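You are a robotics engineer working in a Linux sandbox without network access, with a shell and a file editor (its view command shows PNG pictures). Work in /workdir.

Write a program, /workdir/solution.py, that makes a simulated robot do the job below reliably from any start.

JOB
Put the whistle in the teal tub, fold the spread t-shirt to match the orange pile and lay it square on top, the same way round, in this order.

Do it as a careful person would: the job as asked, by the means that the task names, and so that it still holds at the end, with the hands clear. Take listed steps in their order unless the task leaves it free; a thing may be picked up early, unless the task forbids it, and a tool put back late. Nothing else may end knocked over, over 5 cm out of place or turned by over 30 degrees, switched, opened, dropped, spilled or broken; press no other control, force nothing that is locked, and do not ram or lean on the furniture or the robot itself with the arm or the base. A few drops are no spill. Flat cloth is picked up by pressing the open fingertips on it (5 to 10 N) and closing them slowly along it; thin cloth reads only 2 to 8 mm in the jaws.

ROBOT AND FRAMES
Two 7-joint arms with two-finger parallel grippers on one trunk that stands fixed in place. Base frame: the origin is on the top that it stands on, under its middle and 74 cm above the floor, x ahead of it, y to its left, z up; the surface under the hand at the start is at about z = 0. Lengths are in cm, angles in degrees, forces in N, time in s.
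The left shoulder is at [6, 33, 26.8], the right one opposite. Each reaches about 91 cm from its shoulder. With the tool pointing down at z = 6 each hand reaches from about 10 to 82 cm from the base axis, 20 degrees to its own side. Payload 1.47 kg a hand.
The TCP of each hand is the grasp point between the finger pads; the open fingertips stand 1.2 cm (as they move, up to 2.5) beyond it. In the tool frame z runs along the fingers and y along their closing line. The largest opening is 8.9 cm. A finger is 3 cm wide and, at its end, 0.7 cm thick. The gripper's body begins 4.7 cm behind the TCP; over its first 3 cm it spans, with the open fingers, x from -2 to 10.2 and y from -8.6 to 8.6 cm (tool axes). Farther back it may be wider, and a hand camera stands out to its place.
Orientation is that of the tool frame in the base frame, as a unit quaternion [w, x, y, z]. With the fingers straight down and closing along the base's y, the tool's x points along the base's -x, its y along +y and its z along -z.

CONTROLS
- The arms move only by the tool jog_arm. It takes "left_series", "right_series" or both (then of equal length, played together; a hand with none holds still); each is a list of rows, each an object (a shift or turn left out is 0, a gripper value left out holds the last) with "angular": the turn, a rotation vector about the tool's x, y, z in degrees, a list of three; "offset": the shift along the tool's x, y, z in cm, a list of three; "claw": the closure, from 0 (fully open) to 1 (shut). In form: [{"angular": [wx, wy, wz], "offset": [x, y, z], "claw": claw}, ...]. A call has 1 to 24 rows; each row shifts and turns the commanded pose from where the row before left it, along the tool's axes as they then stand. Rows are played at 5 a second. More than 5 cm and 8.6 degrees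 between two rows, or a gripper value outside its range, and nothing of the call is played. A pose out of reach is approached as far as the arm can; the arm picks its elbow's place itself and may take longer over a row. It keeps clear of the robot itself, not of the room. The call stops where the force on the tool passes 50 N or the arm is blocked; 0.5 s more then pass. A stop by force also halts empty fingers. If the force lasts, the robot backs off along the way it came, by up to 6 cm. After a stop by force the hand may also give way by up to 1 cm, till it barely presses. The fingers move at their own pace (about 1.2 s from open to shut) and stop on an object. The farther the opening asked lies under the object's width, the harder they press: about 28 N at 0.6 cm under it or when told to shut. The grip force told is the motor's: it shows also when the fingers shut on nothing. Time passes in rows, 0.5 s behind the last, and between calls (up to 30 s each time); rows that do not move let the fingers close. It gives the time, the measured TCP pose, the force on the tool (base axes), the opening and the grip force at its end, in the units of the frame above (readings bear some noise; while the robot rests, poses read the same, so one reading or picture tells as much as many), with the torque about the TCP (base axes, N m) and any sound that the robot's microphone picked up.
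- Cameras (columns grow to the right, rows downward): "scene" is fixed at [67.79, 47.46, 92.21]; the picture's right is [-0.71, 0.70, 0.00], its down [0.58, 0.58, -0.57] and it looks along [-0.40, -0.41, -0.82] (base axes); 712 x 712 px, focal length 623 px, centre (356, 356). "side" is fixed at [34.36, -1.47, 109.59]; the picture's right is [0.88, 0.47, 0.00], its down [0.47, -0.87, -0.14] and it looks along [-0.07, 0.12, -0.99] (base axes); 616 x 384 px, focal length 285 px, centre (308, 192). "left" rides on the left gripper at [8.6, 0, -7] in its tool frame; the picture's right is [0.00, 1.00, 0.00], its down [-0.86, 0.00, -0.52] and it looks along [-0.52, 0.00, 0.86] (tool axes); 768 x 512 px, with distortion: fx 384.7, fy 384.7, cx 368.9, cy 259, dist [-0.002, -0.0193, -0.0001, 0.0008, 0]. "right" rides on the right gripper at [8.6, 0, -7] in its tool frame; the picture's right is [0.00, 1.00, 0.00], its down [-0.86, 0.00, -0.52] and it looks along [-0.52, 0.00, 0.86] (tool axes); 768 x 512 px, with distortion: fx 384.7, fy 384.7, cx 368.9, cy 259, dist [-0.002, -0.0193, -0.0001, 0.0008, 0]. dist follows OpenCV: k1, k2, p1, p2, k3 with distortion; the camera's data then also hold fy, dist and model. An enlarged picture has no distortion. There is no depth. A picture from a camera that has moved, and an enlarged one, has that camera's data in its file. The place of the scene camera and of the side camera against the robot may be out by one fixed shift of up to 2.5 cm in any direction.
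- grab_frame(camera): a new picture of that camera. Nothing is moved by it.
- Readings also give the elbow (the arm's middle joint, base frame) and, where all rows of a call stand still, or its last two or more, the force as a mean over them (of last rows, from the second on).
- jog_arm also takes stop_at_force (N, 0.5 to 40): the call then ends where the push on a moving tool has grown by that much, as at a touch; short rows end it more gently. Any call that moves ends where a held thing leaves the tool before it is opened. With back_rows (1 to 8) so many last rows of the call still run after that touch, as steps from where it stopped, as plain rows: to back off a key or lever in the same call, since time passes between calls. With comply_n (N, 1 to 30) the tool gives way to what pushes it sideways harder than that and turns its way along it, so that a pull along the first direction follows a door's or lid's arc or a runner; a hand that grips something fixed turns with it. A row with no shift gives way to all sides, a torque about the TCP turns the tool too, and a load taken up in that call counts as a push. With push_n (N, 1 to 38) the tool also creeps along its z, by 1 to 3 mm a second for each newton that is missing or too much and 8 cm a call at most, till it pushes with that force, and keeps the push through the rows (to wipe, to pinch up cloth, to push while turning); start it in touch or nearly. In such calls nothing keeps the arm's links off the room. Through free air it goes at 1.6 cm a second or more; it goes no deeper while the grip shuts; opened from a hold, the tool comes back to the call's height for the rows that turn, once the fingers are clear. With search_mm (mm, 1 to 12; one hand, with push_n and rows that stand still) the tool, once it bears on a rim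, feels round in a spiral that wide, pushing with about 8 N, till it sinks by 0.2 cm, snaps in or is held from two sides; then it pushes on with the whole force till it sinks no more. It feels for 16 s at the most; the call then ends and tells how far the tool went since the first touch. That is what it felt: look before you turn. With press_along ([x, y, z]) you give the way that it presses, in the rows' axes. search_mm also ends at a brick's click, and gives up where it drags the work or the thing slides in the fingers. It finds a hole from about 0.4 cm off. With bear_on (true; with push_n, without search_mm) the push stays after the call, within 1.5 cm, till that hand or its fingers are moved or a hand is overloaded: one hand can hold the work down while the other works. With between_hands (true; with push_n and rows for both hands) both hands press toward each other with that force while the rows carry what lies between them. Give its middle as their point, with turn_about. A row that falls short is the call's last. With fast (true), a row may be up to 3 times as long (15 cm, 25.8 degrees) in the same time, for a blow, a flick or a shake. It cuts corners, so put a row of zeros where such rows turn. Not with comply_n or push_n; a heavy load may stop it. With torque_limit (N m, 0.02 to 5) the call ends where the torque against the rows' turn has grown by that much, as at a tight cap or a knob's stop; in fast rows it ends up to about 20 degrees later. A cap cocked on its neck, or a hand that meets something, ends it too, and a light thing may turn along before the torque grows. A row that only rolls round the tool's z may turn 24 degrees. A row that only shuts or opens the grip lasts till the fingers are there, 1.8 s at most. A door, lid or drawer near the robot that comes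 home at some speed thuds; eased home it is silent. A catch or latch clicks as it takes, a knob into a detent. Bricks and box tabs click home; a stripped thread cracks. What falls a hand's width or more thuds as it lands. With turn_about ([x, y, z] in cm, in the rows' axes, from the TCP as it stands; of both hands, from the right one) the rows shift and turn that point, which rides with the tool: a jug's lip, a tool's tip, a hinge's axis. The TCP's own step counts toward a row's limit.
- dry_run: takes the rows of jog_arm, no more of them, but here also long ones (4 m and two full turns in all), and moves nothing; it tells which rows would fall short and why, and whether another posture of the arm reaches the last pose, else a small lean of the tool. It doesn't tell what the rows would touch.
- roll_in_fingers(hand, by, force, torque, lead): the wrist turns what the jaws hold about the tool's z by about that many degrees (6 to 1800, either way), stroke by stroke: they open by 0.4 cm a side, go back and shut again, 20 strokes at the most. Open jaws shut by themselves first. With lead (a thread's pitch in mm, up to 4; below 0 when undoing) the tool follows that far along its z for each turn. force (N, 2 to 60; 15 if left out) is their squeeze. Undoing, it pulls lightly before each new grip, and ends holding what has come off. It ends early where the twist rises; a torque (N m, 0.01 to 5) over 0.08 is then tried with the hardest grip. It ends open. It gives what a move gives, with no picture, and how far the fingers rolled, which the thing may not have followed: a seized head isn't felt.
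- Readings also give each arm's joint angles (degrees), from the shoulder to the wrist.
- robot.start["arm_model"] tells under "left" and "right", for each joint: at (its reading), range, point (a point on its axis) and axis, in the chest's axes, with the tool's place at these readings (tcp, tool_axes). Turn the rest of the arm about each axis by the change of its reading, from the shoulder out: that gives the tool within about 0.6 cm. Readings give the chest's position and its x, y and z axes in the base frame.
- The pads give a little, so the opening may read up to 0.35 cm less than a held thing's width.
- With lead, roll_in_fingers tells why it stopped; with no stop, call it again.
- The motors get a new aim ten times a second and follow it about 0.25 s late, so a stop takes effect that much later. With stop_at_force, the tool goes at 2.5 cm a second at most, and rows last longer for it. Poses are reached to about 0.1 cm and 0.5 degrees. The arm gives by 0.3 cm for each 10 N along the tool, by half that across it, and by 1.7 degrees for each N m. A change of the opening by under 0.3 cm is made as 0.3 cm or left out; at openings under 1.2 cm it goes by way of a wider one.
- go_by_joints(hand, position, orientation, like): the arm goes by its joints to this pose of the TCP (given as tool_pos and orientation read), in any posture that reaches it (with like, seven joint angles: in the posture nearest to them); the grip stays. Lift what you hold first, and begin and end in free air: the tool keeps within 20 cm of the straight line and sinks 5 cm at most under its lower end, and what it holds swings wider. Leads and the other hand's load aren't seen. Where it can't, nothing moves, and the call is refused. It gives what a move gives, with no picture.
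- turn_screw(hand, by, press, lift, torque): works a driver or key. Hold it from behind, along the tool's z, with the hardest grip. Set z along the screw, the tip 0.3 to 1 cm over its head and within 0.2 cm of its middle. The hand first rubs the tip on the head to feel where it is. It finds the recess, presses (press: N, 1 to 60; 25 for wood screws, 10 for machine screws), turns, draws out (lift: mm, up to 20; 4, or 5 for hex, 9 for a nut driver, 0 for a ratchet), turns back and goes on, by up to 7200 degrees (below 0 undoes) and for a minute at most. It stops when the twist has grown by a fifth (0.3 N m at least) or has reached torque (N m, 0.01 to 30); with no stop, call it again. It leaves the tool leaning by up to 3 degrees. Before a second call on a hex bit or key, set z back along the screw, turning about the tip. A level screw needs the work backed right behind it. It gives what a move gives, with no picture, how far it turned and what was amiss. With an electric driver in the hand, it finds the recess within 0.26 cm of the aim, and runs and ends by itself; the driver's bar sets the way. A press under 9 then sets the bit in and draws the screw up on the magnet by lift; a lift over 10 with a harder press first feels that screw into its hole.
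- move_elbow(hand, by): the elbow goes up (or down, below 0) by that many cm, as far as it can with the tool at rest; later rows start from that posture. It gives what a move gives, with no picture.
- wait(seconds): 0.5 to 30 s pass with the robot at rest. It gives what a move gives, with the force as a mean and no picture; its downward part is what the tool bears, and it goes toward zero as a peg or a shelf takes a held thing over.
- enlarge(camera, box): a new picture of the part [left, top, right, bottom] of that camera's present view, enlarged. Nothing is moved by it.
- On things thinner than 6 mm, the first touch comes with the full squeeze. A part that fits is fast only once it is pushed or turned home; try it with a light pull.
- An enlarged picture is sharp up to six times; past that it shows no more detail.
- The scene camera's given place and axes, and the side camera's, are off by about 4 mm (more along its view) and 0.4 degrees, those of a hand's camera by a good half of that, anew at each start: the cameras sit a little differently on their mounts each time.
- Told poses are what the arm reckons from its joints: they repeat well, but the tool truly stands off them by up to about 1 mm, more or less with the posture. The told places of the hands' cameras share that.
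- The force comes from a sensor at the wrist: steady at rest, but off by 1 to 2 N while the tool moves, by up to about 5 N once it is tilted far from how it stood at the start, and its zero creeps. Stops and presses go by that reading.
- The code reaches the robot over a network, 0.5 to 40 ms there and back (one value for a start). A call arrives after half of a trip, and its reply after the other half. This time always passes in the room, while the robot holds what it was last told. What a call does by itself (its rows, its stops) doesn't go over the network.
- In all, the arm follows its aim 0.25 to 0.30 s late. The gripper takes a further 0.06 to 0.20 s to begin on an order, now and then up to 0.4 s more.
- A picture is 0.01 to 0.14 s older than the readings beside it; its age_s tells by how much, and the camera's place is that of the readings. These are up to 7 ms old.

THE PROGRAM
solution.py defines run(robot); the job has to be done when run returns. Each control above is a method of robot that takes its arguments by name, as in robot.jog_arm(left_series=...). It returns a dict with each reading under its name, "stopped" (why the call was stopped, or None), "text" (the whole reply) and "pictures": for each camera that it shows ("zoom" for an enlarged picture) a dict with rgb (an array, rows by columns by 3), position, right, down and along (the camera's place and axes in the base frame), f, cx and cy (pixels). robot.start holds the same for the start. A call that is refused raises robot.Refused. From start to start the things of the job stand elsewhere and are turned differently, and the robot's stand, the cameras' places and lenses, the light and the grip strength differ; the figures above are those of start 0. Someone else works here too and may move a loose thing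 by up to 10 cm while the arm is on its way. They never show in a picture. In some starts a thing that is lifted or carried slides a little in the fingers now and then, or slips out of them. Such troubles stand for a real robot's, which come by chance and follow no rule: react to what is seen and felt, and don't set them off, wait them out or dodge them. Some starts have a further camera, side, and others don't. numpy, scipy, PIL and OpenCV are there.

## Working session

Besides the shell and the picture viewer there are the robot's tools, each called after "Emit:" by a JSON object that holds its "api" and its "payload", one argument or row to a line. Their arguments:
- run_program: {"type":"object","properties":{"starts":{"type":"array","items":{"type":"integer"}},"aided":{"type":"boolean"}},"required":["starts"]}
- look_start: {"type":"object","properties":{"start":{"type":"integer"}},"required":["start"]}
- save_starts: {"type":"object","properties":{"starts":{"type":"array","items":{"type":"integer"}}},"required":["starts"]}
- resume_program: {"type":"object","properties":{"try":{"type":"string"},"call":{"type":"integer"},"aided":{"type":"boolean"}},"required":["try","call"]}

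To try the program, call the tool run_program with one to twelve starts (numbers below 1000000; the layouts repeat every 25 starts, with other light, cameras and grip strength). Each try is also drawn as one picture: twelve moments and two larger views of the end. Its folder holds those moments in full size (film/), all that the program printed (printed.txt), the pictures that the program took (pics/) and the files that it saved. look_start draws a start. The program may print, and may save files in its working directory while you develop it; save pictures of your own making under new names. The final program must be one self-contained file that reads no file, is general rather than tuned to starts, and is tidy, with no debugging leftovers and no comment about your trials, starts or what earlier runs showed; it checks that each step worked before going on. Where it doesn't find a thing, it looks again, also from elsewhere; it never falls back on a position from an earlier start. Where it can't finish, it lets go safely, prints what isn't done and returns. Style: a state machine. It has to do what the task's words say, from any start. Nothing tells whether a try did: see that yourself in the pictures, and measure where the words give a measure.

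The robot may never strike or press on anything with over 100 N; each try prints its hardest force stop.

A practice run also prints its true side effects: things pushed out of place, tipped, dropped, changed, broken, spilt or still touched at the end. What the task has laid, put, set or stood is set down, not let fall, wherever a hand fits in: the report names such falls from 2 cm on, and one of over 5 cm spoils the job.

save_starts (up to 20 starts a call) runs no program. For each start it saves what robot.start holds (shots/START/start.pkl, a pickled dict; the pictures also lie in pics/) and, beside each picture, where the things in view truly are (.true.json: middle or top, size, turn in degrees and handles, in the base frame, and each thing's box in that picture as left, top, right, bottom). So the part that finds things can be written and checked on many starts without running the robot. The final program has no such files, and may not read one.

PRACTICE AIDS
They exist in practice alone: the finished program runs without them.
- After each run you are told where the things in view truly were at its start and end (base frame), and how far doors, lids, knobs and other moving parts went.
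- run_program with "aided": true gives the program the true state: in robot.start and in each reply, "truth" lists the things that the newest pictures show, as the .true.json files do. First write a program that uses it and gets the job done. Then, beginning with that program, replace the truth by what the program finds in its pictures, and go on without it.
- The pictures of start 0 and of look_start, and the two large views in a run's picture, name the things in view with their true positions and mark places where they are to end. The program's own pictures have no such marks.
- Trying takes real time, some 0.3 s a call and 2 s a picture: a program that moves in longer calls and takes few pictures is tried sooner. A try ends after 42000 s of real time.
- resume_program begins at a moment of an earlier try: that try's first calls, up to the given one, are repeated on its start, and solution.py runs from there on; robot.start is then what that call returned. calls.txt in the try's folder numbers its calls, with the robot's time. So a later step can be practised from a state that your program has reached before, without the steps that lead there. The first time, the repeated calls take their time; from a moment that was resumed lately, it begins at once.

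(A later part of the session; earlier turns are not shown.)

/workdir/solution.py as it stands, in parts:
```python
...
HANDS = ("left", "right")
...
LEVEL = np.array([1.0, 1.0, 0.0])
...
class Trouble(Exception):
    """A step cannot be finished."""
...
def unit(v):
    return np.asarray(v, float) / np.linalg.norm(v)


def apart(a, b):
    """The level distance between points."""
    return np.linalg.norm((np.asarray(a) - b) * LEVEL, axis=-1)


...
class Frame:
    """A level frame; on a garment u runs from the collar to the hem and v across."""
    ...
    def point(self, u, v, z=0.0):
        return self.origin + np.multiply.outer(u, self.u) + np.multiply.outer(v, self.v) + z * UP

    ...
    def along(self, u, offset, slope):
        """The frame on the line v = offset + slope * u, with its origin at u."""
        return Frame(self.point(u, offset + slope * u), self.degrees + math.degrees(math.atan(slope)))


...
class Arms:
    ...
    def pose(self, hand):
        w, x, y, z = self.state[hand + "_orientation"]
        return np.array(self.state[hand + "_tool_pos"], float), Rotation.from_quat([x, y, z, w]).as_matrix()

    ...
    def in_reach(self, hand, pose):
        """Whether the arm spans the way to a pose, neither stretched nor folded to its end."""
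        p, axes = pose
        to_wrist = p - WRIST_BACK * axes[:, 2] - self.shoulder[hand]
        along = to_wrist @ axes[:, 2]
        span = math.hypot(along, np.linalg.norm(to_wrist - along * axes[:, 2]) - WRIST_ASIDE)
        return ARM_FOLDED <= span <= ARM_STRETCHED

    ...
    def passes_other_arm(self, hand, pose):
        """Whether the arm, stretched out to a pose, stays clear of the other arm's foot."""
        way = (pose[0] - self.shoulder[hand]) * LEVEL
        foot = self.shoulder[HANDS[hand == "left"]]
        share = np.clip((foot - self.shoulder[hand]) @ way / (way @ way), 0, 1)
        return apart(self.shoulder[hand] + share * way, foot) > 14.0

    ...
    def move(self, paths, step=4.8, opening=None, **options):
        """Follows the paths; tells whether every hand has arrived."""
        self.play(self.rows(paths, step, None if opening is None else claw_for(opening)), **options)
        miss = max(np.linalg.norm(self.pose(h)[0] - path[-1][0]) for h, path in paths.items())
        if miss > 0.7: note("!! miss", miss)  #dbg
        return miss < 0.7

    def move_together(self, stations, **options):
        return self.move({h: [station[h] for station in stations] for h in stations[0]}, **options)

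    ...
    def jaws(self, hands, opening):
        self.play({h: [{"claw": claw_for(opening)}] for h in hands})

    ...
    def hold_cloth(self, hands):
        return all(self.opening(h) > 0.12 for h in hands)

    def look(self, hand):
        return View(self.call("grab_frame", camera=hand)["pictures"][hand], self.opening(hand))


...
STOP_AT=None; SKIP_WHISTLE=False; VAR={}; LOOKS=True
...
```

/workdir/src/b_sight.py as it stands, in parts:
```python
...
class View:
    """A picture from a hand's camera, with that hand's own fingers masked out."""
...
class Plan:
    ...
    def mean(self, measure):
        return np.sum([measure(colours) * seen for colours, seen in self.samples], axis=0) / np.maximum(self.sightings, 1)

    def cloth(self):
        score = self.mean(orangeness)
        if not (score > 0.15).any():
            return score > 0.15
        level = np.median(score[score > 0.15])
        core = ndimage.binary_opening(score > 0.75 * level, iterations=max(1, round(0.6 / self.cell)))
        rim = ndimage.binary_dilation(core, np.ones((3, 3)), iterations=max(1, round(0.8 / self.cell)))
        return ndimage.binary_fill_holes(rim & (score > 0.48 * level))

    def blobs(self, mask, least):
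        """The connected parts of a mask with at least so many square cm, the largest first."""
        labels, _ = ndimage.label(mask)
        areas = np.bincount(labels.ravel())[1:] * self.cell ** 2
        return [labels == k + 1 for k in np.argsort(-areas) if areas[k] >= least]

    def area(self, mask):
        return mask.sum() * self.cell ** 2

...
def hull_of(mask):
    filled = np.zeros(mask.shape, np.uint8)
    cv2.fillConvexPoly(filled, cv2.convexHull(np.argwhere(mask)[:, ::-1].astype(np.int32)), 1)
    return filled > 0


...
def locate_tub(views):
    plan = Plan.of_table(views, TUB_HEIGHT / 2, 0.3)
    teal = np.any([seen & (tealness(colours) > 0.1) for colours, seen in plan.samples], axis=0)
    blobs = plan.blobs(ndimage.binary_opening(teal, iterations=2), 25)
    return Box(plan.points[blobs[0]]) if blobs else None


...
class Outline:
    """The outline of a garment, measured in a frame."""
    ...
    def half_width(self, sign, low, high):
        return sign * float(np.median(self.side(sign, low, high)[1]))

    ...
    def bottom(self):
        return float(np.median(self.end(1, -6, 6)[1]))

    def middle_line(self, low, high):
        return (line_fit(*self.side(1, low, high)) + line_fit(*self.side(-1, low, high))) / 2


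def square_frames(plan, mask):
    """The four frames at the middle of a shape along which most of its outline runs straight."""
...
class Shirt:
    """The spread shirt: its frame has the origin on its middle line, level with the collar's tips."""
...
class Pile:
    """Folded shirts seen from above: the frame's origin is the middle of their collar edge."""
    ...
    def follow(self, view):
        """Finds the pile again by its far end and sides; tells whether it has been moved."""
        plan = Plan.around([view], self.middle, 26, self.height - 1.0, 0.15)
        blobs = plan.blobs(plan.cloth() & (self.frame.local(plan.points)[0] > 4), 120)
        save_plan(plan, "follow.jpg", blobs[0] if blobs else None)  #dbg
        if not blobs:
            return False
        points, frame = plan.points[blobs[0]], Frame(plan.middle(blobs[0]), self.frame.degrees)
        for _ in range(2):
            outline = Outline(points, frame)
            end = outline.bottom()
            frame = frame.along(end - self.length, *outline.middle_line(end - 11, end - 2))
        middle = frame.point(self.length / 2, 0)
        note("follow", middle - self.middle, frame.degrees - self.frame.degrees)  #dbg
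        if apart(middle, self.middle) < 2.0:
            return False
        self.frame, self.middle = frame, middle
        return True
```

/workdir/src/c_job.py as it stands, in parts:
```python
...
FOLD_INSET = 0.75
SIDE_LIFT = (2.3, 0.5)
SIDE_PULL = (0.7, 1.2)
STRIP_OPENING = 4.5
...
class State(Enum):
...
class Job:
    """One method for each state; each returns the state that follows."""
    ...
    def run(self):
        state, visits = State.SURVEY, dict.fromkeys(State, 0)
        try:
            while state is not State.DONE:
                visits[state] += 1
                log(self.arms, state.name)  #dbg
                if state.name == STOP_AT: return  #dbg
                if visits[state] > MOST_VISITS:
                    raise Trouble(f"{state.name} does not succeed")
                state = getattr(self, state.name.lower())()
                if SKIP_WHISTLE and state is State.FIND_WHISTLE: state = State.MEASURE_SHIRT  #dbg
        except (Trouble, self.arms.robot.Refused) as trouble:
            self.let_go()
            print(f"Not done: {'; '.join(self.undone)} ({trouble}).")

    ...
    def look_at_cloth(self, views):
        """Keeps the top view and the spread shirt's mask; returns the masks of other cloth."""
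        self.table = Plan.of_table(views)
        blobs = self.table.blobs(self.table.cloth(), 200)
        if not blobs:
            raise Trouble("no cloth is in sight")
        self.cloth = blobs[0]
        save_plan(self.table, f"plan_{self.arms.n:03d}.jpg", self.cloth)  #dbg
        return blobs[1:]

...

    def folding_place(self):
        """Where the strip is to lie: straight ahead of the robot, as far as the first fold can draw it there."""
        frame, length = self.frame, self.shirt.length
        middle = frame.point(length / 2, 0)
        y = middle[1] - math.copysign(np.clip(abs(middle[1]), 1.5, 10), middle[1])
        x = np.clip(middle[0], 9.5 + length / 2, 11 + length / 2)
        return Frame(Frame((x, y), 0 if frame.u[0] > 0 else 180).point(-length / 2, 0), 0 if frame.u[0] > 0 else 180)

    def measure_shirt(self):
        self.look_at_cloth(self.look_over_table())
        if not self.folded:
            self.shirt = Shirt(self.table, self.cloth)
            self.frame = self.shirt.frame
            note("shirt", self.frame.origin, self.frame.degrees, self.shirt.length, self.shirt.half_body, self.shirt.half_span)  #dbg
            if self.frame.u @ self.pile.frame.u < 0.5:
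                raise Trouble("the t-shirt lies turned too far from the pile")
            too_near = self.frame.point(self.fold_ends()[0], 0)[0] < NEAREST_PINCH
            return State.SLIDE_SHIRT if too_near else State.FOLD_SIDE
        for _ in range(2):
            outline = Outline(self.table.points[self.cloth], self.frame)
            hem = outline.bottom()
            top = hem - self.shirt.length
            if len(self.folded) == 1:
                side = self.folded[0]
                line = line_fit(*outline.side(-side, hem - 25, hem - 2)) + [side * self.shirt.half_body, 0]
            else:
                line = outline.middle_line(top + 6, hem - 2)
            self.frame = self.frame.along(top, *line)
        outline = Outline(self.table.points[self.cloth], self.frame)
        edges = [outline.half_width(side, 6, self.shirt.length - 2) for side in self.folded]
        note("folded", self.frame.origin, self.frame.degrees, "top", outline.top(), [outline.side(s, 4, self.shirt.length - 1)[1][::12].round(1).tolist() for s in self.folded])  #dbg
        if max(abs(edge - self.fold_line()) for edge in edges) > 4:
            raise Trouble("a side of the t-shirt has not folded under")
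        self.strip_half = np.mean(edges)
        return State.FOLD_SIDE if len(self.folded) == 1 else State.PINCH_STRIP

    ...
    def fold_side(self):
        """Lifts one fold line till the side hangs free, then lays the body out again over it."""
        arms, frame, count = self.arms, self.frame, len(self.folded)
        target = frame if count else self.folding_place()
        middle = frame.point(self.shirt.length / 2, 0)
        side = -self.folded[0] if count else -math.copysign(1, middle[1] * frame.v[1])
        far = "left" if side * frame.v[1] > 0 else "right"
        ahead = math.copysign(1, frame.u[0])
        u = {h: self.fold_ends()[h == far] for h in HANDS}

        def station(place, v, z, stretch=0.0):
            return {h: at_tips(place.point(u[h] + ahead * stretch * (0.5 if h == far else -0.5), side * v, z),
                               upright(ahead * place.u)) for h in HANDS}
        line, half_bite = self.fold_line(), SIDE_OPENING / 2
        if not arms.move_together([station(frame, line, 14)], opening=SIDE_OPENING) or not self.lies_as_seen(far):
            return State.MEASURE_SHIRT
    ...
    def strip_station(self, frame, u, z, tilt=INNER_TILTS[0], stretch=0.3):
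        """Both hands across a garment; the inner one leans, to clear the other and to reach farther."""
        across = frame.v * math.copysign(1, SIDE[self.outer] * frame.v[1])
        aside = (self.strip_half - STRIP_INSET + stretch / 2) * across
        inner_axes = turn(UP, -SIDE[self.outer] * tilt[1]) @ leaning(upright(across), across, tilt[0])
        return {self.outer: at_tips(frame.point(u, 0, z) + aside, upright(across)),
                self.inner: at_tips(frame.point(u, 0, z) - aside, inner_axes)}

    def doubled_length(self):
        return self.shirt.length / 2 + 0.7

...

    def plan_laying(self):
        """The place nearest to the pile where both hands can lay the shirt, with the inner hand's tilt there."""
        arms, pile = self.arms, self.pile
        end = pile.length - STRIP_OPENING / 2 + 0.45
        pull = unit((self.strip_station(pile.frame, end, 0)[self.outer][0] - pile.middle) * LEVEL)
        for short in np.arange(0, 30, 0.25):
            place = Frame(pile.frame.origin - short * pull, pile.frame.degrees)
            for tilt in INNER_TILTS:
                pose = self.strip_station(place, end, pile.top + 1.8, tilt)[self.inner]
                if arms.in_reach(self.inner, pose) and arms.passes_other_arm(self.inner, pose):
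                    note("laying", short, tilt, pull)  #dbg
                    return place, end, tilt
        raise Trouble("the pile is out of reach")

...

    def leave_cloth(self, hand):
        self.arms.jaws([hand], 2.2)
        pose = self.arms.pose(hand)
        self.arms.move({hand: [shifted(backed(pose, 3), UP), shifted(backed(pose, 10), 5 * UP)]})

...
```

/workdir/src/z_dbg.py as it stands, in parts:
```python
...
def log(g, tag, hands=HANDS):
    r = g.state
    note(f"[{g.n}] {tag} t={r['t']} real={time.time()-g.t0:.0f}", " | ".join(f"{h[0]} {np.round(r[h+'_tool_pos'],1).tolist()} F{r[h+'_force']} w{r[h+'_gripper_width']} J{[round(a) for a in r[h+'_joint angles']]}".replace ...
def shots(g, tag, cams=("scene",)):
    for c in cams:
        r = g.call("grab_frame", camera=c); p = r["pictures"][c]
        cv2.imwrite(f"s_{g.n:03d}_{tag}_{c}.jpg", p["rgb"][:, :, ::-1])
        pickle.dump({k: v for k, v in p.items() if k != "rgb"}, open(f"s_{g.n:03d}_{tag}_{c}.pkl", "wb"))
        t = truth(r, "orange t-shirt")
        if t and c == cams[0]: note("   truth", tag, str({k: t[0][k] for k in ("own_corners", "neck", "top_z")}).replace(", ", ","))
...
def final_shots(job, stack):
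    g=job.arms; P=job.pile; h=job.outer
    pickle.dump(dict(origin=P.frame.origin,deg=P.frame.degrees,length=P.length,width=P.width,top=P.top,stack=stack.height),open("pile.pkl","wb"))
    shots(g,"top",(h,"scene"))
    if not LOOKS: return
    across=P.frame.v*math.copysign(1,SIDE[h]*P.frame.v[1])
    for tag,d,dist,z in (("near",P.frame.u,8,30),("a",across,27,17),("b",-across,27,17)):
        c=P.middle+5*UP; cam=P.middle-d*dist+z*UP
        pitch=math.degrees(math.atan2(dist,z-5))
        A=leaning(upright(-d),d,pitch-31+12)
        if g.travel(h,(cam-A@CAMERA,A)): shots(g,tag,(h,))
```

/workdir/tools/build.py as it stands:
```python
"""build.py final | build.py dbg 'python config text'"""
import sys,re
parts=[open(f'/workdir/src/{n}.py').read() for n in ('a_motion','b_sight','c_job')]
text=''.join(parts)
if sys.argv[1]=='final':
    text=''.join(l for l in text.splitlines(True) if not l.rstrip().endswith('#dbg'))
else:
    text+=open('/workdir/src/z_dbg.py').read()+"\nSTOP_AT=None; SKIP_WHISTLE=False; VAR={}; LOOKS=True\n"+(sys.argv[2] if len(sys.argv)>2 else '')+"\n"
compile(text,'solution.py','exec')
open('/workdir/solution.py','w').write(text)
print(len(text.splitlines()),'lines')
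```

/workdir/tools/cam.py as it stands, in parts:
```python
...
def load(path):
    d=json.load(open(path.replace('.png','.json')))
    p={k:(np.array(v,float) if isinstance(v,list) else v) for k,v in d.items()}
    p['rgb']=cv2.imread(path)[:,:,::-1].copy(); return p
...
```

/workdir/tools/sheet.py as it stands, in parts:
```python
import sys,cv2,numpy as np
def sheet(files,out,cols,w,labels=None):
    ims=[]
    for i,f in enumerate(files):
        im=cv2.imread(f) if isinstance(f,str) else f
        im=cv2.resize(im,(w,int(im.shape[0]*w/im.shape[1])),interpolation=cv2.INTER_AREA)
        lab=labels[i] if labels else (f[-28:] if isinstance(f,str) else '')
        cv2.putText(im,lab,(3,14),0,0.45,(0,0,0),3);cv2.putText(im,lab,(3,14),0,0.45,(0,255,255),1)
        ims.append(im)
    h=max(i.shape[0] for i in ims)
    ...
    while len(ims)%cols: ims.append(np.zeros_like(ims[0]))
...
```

View /workdir/view/a.png

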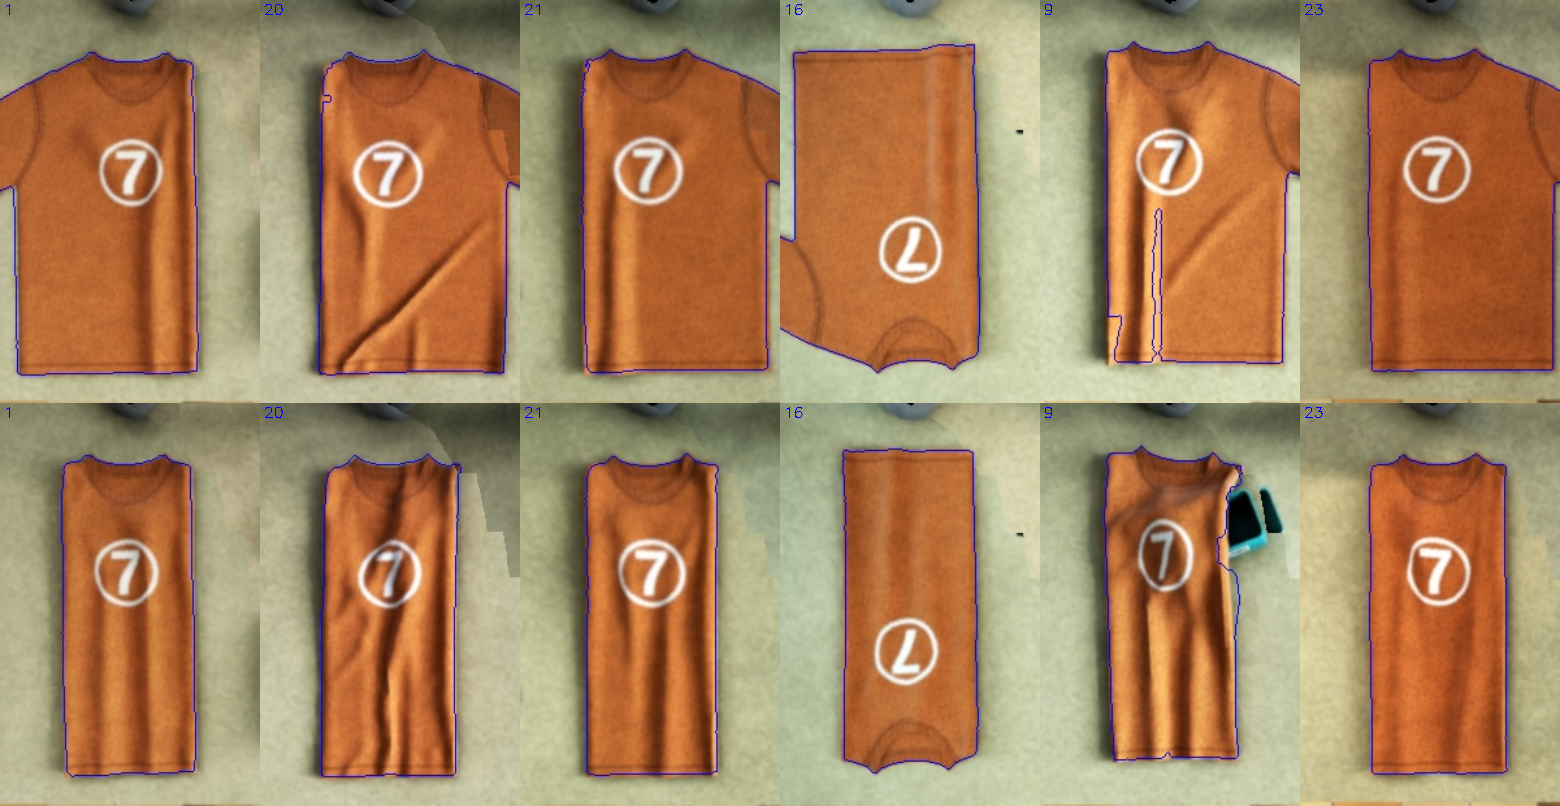

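```bash
cd /workdir; python3 tools/sheet.py view/a.png 2 780 runs/009_start9/plan_0{12,28,44}.jpg; ls runs/009_start9/film runs/009_start9/pics | tr '\n' ' '; grep -v press runs/009_start9/log.txt | cut -c1-200 | sed -n '4,20p'
```

```text
runs/009_start9/film: 00_0s.png 01_13s.png 02_24s.png 03_37s.png 04_51s.png 05_64s.png 06_80s.png 07_87s.png 08_88s.png 09_98s.png 10_107s.png 11_118s.png  runs/009_start9/pics: 000_left.json 000_left.png 000_right.json 000_right.png 000_scene.json 000_scene.png 000_side.json 000_side.png 005_left.json 005_left.png 006_right.json 006_right.png 008_left.json 008_left.png 011_left.json 011_left.png 013_left.json 013_left.png 014_right.json 014_right.png 017_right.json 017_right.png 033_left.json 033_left.png 034_right.json 034_right.png 036_left.json 036_left.png 052_left.json 052_left.png 053_right.json 053_right.png 058_left.json 058_left.png 067_scene.json 067_scene.png 071_scene.json 071_scene.png 072_left.json 072_left.png 074_scene.json 074_scene.png 075_left.json 075_left.png 077_scene.json 077_scene.png 086_left.json 086_left.png 088_left.json 088_left.png 089_left.json 089_left.png 090_scene.json 090_scene.png 092_left.json 092_left.png 095_left.json 095_left.png 097_left.json 097_left.png [9] MEASURE_SHIRT t=13.1 real=36 l [38.4,44.2,36.7] F[0.2,0.2,0.1] w0.0 J[-34,-42,10,134,9,69,-8] | r [38.0,-23.0,45.0] F[-0.7,0.0,0.3] w0.0 J[23,-40,0,122,-8,78,23]
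shirt [6.53, 1.66, 0.0] 1.45 49.28 18.05 27.82
[12] FOLD_SIDE t=15.3 real=46 l [38.0,22.9,45.0] F[-0.1,0.1,0.1] w0.0 J[22,-40,1,122,-8,78,23] | r [38.0,-23.0,45.0] F[-0.4,0.1,0.1] w0.0 J[23,-40,0,122,-8,78,23]
  lies as seen right 517.24 0.0 0.0
[20] side pinch t=25.8 real=173 l [11.1,-6.7,2.7] F[0.5,-1.9,6.0] w0.31 J[32,16,48,143,-25,28,103] | r [53.7,-5.5,2.7] F[-1.0,-0.3,7.1] w0.4 J[26,32,4,110,-3,39,31]
[21] side laid t=30.0 real=417 l [13.5,-8.6,3.5] F[0.5,0.3,0.0] w0.31 J[30,19,48,137,-26,34,98] | r [56.5,-8.9,3.5] F[-1.2,0.8,0.2] w0.37 J[22,32,3,106,-3,42,27]
[23] MEASURE_SHIRT t=32.5 real=479 l [13.7,-9.5,16.4] F[-0.1,-0.1,-0.1] w2.05 J[20,-5,59,131,6,52,75] | r [56.3,-9.5,16.5] F[-0.2,0.2,-0.2] w1.95 J[21,20,4,102,-1,58,26]
folded [9.31, 0.18, 0.0] -1.2 top 0.21 [[-10.1, -10.0, -9.7, -9.6, -9.5, -9.4, -9.3, -9.0, -8.9, -7.6]]
[28] FOLD_SIDE t=37.7 real=498 l [38.0,23.0,45.0] F[0.1,0.1,0.2] w0.0 J[22,-41,1,122,-8,78,22] | r [38.0,-23.0,45.0] F[-0.3,-0.1,0.3] w0.0 J[21,-40,1,122,-8,78,22]
  lies as seen left 516.64 0.0 0.08
[36] side pinch t=46.8 real=610 l [56.5,7.6,2.7] F[-0.3,1.7,6.4] w0.4 J[24,34,3,106,-3,40,28] | r [13.8,8.6,2.7] F[0.2,1.6,6.8] w0.4 J[36,18,41,138,-25,30,99]
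[37] side laid t=50.9 real=823 l [56.4,8.5,3.4] F[-2.5,-0.5,0.7] w0.4 J[23,32,3,106,-2,42,26] | r [13.6,9.2,3.7] F[2.3,-0.8,2.8] w0.37 J[31,19,47,136,-27,33,100]
[39] MEASURE_SHIRT t=54.7 real=901 l [56.4,9.3,16.4] F[0.0,0.0,0.0] w2.01 J[22,20,4,102,-1,58,25] | r [13.8,10.1,16.3] F[-0.7,-0.1,-0.1] w1.95 J[20,-2,59,130,3,52,78]
folded [8.26, -1.04, 0.0] 2.18 top 1.59 [[-9.0, -9.4, -9.5, -9.5, -9.7, -9.7, -9.7, -9.7, -9.6, -9.6], [8.9, 10.0, 9.2, 7.8, 10.6, 10.2, 9.9, 9.7, 9.5, 9.5]]
[44] PINCH_STRIP t=60.5 real=923 l [38.0,22.9,45.0] F[0.1,0.0,0.1] w0.0 J[21,-40,1,122,-8,78,22] | r [38.0,-22.9,45.0] F[-0.4,-0.3,0.5] w0.0 J[22,-40,1,122,-8,78,23]
  lies as seen left 521.64 0.0 3.04
[54] strip pinch t=80.3 real=1306 l [33.5,6.3,2.9] F[0.6,-0.2,6.0] w0.78 J[29,8,14,147,-5,26,140] | r [34.0,-7.1,3.2] F[-0.2,-1.7,8.1] w0.65 J[78,10,-47,152,93,41,-145]
```

View /workdir/view/a.png

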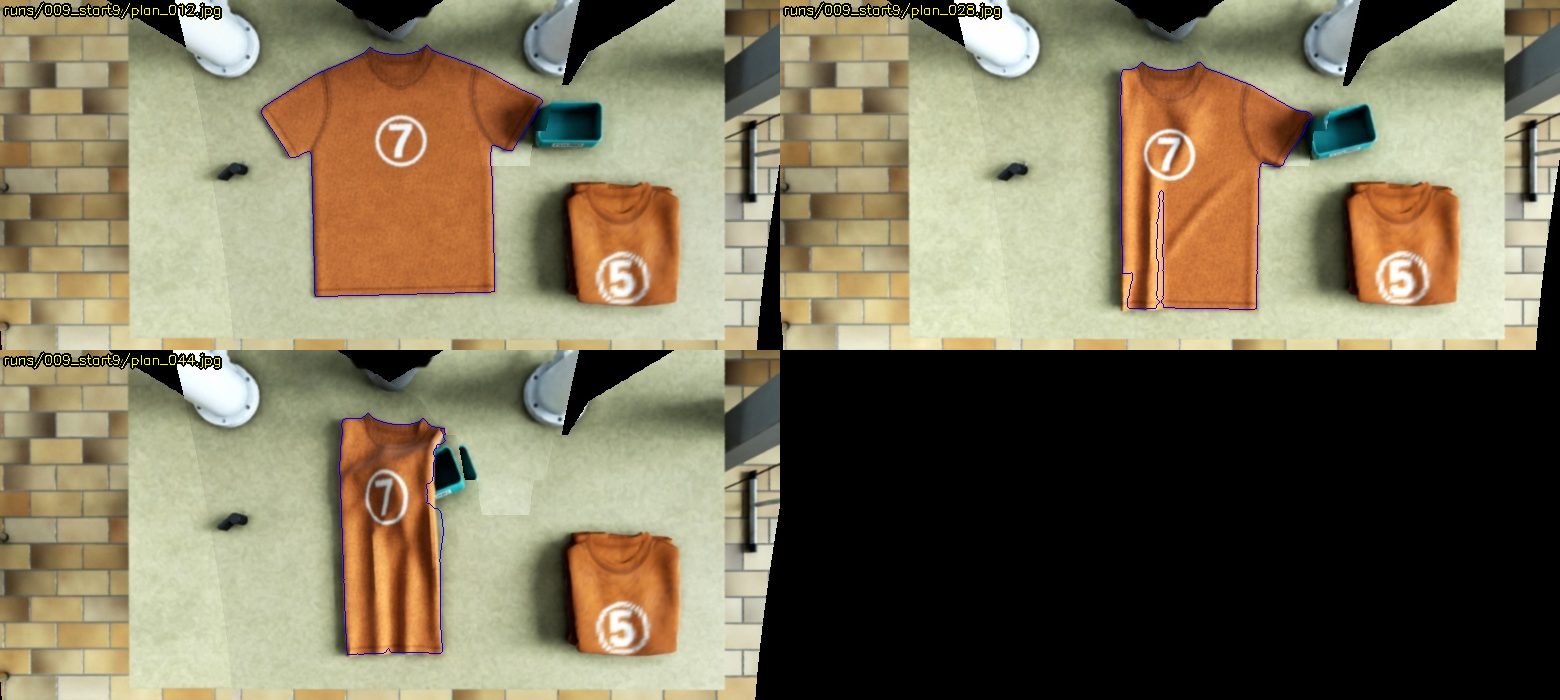

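View /workdir/runs/009_start9/film.png

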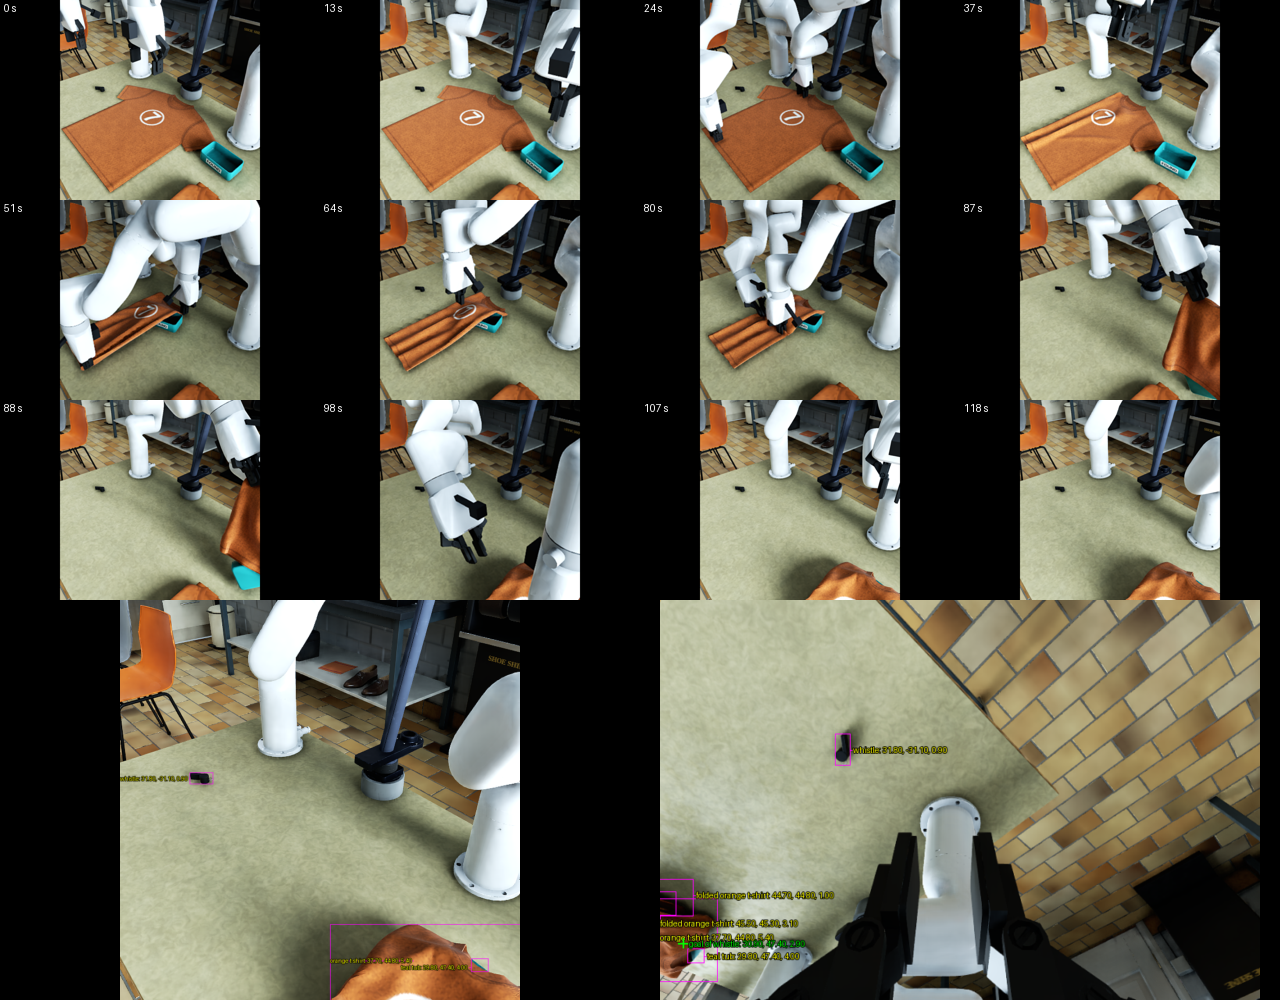

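```bash
cd /workdir
python3 tools/sheet.py view/a.png 4 400 $(for s in 1 21 23; do ls runs/009_start$s/s_*_top_left.jpg runs/009_start$s/s_*_near_left.jpg runs/009_start$s/s_*_a_left.jpg runs/009_start$s/s_*_b_left.jpg; done)
python3 - <<'E'
import json,numpy as np,cv2
from scipy.spatial import distance
T={5:(None),6:None}
for s in range(25):
    t=[]
    for c in('scene','left','right'):
        a=json.load(open(f'shots/{s}/pics/000_{c}.true.json')); t+=a['things'] if isinstance(a,dict) else a
    tub=[x for x in t if x['name']=='teal tub' and 'centre' in x]; sh=[x for x in t if x['name']=='orange t-shirt'][0]
    if not tub: print(s,'?',end='; '); continue
    tub=tub[0]; C=np.array(sh['own_corners'])[:,:2]; n=np.array(sh['neck'][:2]); u=C[:2].mean(0)-n; u/=np.linalg.norm(u); v=np.array([-u[1],u[0]])
    pts=[]
    for k in(1,-1):
        P=[(3.2,15.5),(10,27.5),(19.5,22.3),(18,18.3),(48,18.3)]
        for a,b in zip(P,P[1:]):
            for f in np.linspace(0,1,20): q=np.array(a)*(1-f)+np.array(b)*f; pts.append(n+q[0]*u+k*q[1]*v)
    y=np.radians(tub['yaw']); d=(np.array(pts)-tub['centre'][:2])@np.array([[np.cos(y),-np.sin(y)],[np.sin(y),np.cos(y)]])
    e=np.maximum(np.abs(d)-[6,3.75],0); print(s,round(np.hypot(*e.T).min(),1),'z',max(c[2] for c in sh['own_corners']),end='; ')
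E
```

```text
0 15.6 z 0.3; 1 11.1 z 0.3; 2 2.2 z 0.3; 3 12.4 z 0.3; 4 1.8 z 0.3; 5 ?; 6 ?; 7 8.7 z 0.3; 8 6.5 z 0.3; 9 0.6 z 0.9; 10 9.5 z 0.3; 11 5.8 z 0.3; 12 4.7 z 0.3; 13 6.4 z 0.3; 14 14.3 z 0.3; 15 13.1 z 0.3; 16 17.6 z 0.3; 17 8.2 z 0.3; 18 5.6 z 0.3; 19 14.6 z 0.3; 20 3.9 z 0.3; 21 11.5 z 0.3; 22 10.4 z 0.3; 23 15.4 z 0.3; 24 13.1 z 0.3; 
```

View /workdir/view/a.png

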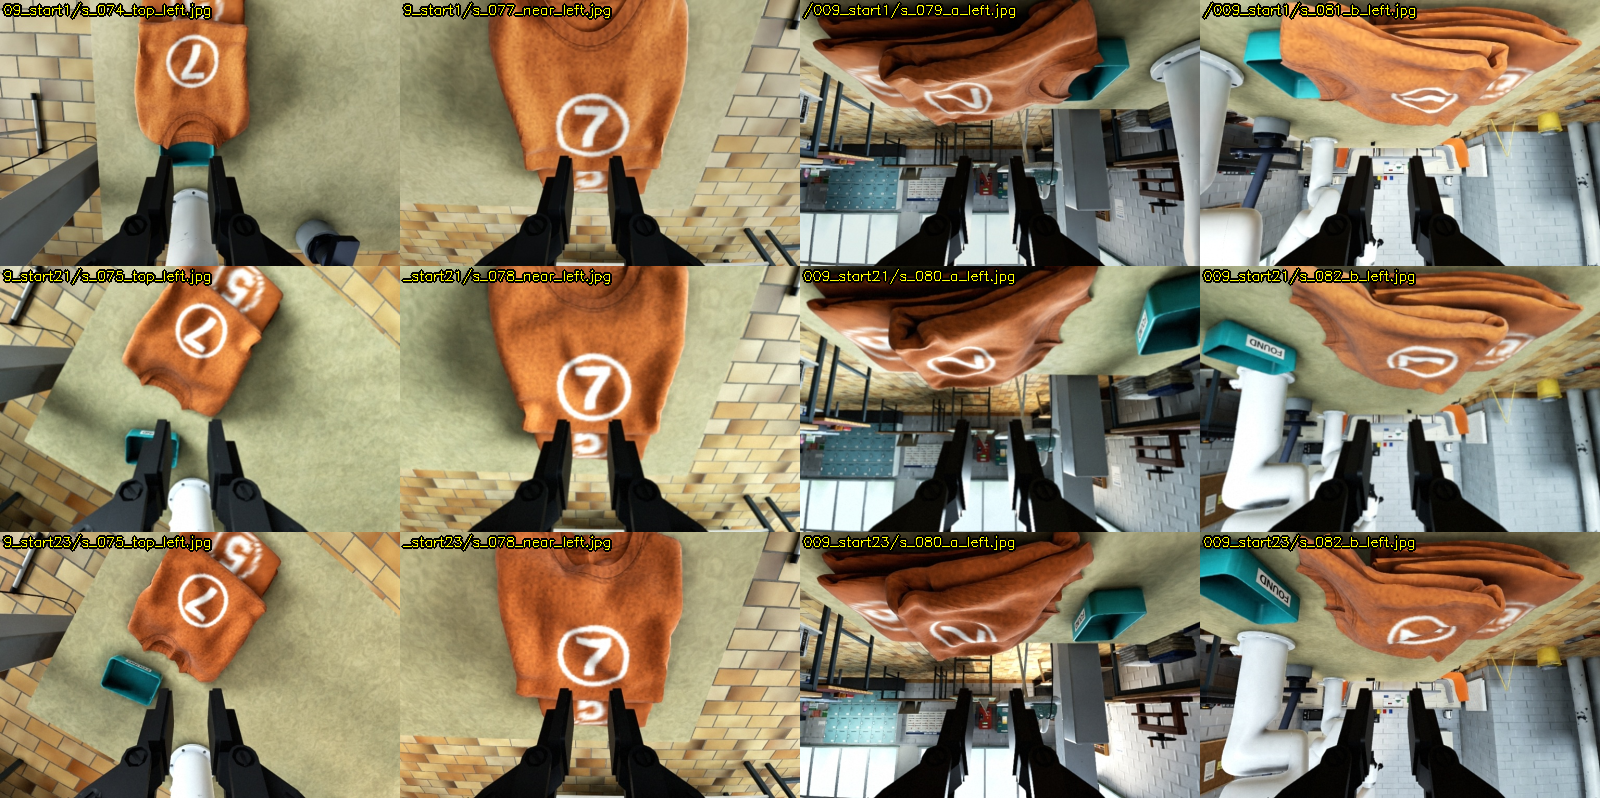

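```bash
cd /workdir; python3 - <<'E'
s=open('src/b_sight.py').read()
s=s.replace('''        rim = ndimage.binary_dilation(core, np.ones((3, 3)), iterations=max(1, round(0.8 / self.cell)))
''','''        core |= ndimage.binary_closing(core, np.ones((3, 3)), iterations=round(1.4 / self.cell))
        rim = ndimage.binary_dilation(core, np.ones((3, 3)), iterations=max(1, round(0.8 / self.cell)))
''')
old=s[s.index("        if not blobs:\n            return False\n        points, frame = plan.points[blobs[0]]"):s.index("        self.frame, self.middle = frame, middle")]
s=s.replace(old,'''        if not blobs or plan.area(ndimage.binary_dilation(blobs[0], iterations=3) & ~plan.seen) > 2:
            return False
        mask = hull_of(blobs[0])
        frame = max(square_frames(plan, mask), key=lambda f: f.u @ self.frame.u)
        outline = Outline(plan.points[mask], frame)
        end = outline.bottom()
        width = sum(outline.half_width(side, end - 11, end - 2) for side in (1, -1))
        frame = frame.along(end - self.length, *outline.middle_line(end - 11, end - 2))
        middle = frame.point(self.length / 2, 0)
        note("follow", middle - self.middle, frame.degrees - self.frame.degrees, width)  #dbg
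        if apart(middle, self.middle) < 2.0 or abs(width - self.width) > 2.0:
            return False
''')
open('src/b_sight.py','w').write(s)

s=open('src/c_job.py').read()
old=s[s.index("    def folding_place(self):"):s.index("    def measure_shirt(self):")]
s=s.replace(old,'')
s=s.replace('''        arms, frame, count = self.arms, self.frame, len(self.folded)
        target = frame if count else self.folding_place()
        middle = frame.point(self.shirt.length / 2, 0)
        side = -self.folded[0] if count else -math.copysign(1, middle[1] * frame.v[1])
''','''        arms, frame, count = self.arms, self.frame, len(self.folded)
        off_centre = frame.point(self.shirt.length / 2, 0)[1]
        side = -self.folded[0] if count else -math.copysign(1, off_centre * frame.v[1])
        draw = 0.0 if count else np.clip(abs(off_centre), *FIRST_DRAW)
        target = Frame(frame.point(0, side * draw), frame.degrees)
''')
s=s.replace("SIDE_LIFT = (2.3, 0.5)","FIRST_DRAW = (4.5, 10.0)\nSIDE_LIFT = (2.3, 1.2)")
old=s[s.index("    def plan_laying(self):"):s.index("    def leave_cloth(self, hand):")]
new='''    def laying_path(self, place, tilt):
        """The doubled shirt hangs before the pile, sinks till its ends land and is laid out toward the far edge."""
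        top, hang = self.pile.top, self.doubled_length() - STRIP_OPENING / 2
        end = self.pile.length - STRIP_OPENING / 2 + 0.45
        return [self.strip_station(place, end - hang - 3.5, top + hang + 4),
                self.strip_station(place, end - 11.5, top + 13, np.mean([INNER_TILTS[0], tilt], axis=0)),
                self.strip_station(place, end - 1, top + 2.2, tilt),
                self.strip_station(place, end, top + 1.8, tilt)]

    def plan_laying(self):
        """The path onto the pile, or as near to it as the inner hand can go; the outer one draws the rest."""
        arms, pile = self.arms, self.pile
        goal = self.laying_path(pile.frame, INNER_TILTS[0])[-1][self.outer]
        draw = unit((goal[0] - pile.middle) * LEVEL)
        for short in np.arange(0, 30, 0.25):
            for tilt in INNER_TILTS:
                path = self.laying_path(Frame(pile.frame.origin - short * draw, pile.frame.degrees), tilt)
                poses = [station[self.inner] for station in path]
                if all(arms.in_reach(self.inner, pose) and arms.passes_other_arm(self.inner, pose) for pose in poses):
                    note("laying", short, tilt, draw)  #dbg
                    return path, goal
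        raise Trouble("the pile is out of reach")

    def carry_strip(self):
        arms = self.arms
        self.laying = self.plan_laying()
        arrived = arms.move_together(self.laying[0][:1], step=3.5)
        shots(arms, "over")  #dbg
        if not arms.hold_cloth(HANDS):
            raise Trouble("the t-shirt has slipped from the fingers")
        moved = self.pile.follow(arms.look(self.outer))
        return State.LAY_ON_PILE if arrived and not moved else State.CARRY_STRIP

    def lay_on_pile(self):
        arms = self.arms
        path, goal = self.laying
        arms.move_together(path[1:], step=2.5)
        log(arms, "laid"); shots(arms, "laid")  #dbg
        self.leave_cloth(self.inner)
        if apart(arms.pose(self.outer)[0], goal[0]) > 0.4:
            arms.move({self.outer: [goal]}, step=1.2)
        self.leave_cloth(self.outer)
        return State.CHECK_STACK

'''
s=s.replace(old,new)
s=s.replace('''                if state.name == STOP_AT: return  #dbg
''','''                keep(self, state)  #dbg
                if state.name == STOP_AT: return  #dbg
''')
s=s.replace('''        try:
            while state is not State.DONE:''','''        state = restore(self, state)  #dbg
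        try:
            while state is not State.DONE:''')
open('src/c_job.py','w').write(s)

s=open('src/z_dbg.py').read()
s+='''def flat(o):
    if isinstance(o,(Frame,Pile,Shirt,Box)): return {"__c":type(o).__name__,**{k:flat(v) for k,v in o.__dict__.items()}}
    return o
def unflat(o):
    if isinstance(o,dict) and "__c" in o:
        x=object.__new__(globals()[o["__c"]]); x.__dict__.update({k:unflat(v) for k,v in o.items() if k!="__c"}); return x
    return o
def keep(job,state):
    if state.name in("MEASURE_SHIRT","PINCH_STRIP","CARRY_STRIP","LAY_ON_PILE","CHECK_STACK"):
        d={k:flat(getattr(job,k)) for k in("undone","outer","inner","pile","tub","shirt","frame","strip_half","folded","laying")}
        pickle.dump((state.name,d,job.arms.shoulder),open(f"job_{job.arms.n:03d}_{state.name}.pkl","wb"))
def restore(job,state):
    if not RESUME: return state
    import base64
    name,d,sh=pickle.loads(base64.b64decode(RESUME)); job.__dict__.update({k:unflat(v) for k,v in d.items()}); job.arms.shoulder=sh
    return State[RESUME_AT or name]
'''
s=s.replace('''    shots(g,"top",(h,"scene"))
    if not LOOKS: return
''','''    if not LOOKS: return
    g.jaws([h],0); shots(g,"top",(h,))
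''').replace('(("near",P.frame.u,8,30),("a",across,27,17),("b",-across,27,17))','(("a",across,27,17),("b",-across,27,17))')
open('src/z_dbg.py','w').write(s)
s=open('tools/build.py').read()
s=s.replace('LOOKS=True\\n"','LOOKS=True; RESUME=None; RESUME_AT=None\\n"')
s=s.replace("compile(text","""if len(sys.argv)>3:
    import base64
    text+="RESUME=%r\\n"%base64.b64encode(open(sys.argv[3],'rb').read()).decode()
compile(text""")
open('tools/build.py','w').write(s)
E
python3 tools/build.py dbg
cat > tools/otest.py <<'E'
import sys,glob,pickle,os
sys.path.insert(0,'/workdir/tools'); os.chdir('/tmp')
exec(open('/workdir/solution.py').read())
from cam import load
class R:
    start=pickle.load(open('/workdir/shots/0/start.pkl','rb'))
def note(*a): print(*[round(float(x),2) if isinstance(x,(float,np.floating)) else x.round(2).tolist() if isinstance(x,np.ndarray) else x for x in a])
def mkjob(s,run='009'):
    j=Job(R); f=sorted(glob.glob(f'/workdir/runs/{run}_start{s}/pics/*.png')); f=[x for x in f if '/000_' not in x and 'scene' not in x]
    sv=[View(load(x),0.0) for x in f[:2]]; piles=j.look_at_cloth(sv); near=j.table.middle(piles[0]); j.shirt=Shirt(j.table,j.cloth); j.frame=j.shirt.frame
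    j.outer,j.inner=HANDS if near[1]>0 else HANDS[::-1]; j.pile=Pile([View(load(x),0.0) for x in f[2:4]],near,j.shirt.frame.u); j.strip_half=10.1; j.tub=locate_tub(sv)
    return j,f
if __name__=='__main__':
  for s in (1,20,21,23,9,16):
    j,f=mkjob(s); print('==',s)
    for T in (INNER_TILTS,INNER_TILTS+((65,25),),INNER_TILTS+((65,30),),INNER_TILTS+((70,30),)):
        old=INNER_TILTS; INNER_TILTS=T
        try: j.plan_laying()
        except Trouble as e: print(e)
        INNER_TILTS=old
    k=sorted(glob.glob(f'/workdir/runs/009_start{s}/s_*_over_scene.jpg'))
    calls=[x for x in sorted(glob.glob(f'/workdir/runs/009_start{s}/pics/*_{j.outer}.png'))]
    for x in calls:
        p=load(x)
        if 36<p['position'][2]<42: print(x[-14:],j.pile.follow(View(p,0.7)))
E
python3 tools/otest.py
```

```text
1179 lines
== 1
laying 0.0 (40, 0) [0.81, 0.59, 0.0]
laying 0.0 (40, 0) [0.81, 0.59, 0.0]
laying 0.0 (40, 0) [0.81, 0.59, 0.0]
laying 0.0 (40, 0) [0.81, 0.59, 0.0]
follow [0.09, -0.42, 0.0] -0.8 20.39
s/072_left.png False
follow [0.27, -0.49, 0.0] -0.18 20.4
s/075_left.png False
== 20
laying 0.0 (58, 20) [0.8, 0.6, 0.0]
laying 0.0 (58, 20) [0.8, 0.6, 0.0]
laying 0.0 (58, 20) [0.8, 0.6, 0.0]
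laying 0.0 (58, 20) [0.8, 0.6, 0.0]
follow [-0.57, -0.11, 0.0] -1.31 21.58
s/000_left.png False
follow [-0.17, -0.3, 0.0] -0.51 20.52
s/072_left.png False
follow [-0.04, -0.2, 0.0] -0.16 20.51
s/075_left.png False
== 21
laying 7.25 (58, 20) [0.8, 0.6, 0.0]
laying 6.75 (65, 25) [0.8, 0.6, 0.0]
laying 6.75 (65, 30) [0.8, 0.6, 0.0]
laying 7.0 (70, 30) [0.8, 0.6, 0.0]
follow [-0.2, -0.18, 0.0] -1.07 20.94
s/000_left.png False
follow [0.04, -0.23, 0.0] -0.03 20.5
s/073_left.png False
s/076_left.png False
== 23
laying 7.0 (58, 20) [0.81, 0.59, 0.0]
laying 6.5 (65, 25) [0.81, 0.59, 0.0]
laying 6.5 (65, 30) [0.81, 0.59, 0.0]
laying 6.75 (70, 30) [0.81, 0.59, 0.0]
follow [0.94, 0.18, 0.0] -0.5 21.64
s/000_left.png False
follow [0.59, -0.61, 0.0] -0.5 20.66
s/073_left.png False
s/076_left.png False
== 9
laying 0.0 (58, 20) [0.8, 0.59, 0.0]
laying 0.0 (58, 20) [0.8, 0.59, 0.0]
laying 0.0 (58, 20) [0.8, 0.59, 0.0]
laying 0.0 (58, 20) [0.8, 0.59, 0.0]
follow [0.28, -0.21, 0.0] -0.94 22.3
s/000_left.png False
follow [0.16, -0.59, 0.0] -0.43 20.51
s/072_left.png False
follow [0.26, -0.57, 0.0] -0.26 20.51
s/075_left.png False
== 16
the pile is out of reach
the pile is out of reach
the pile is out of reach
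the pile is out of reach
/086_right.png False
/089_right.png False
```

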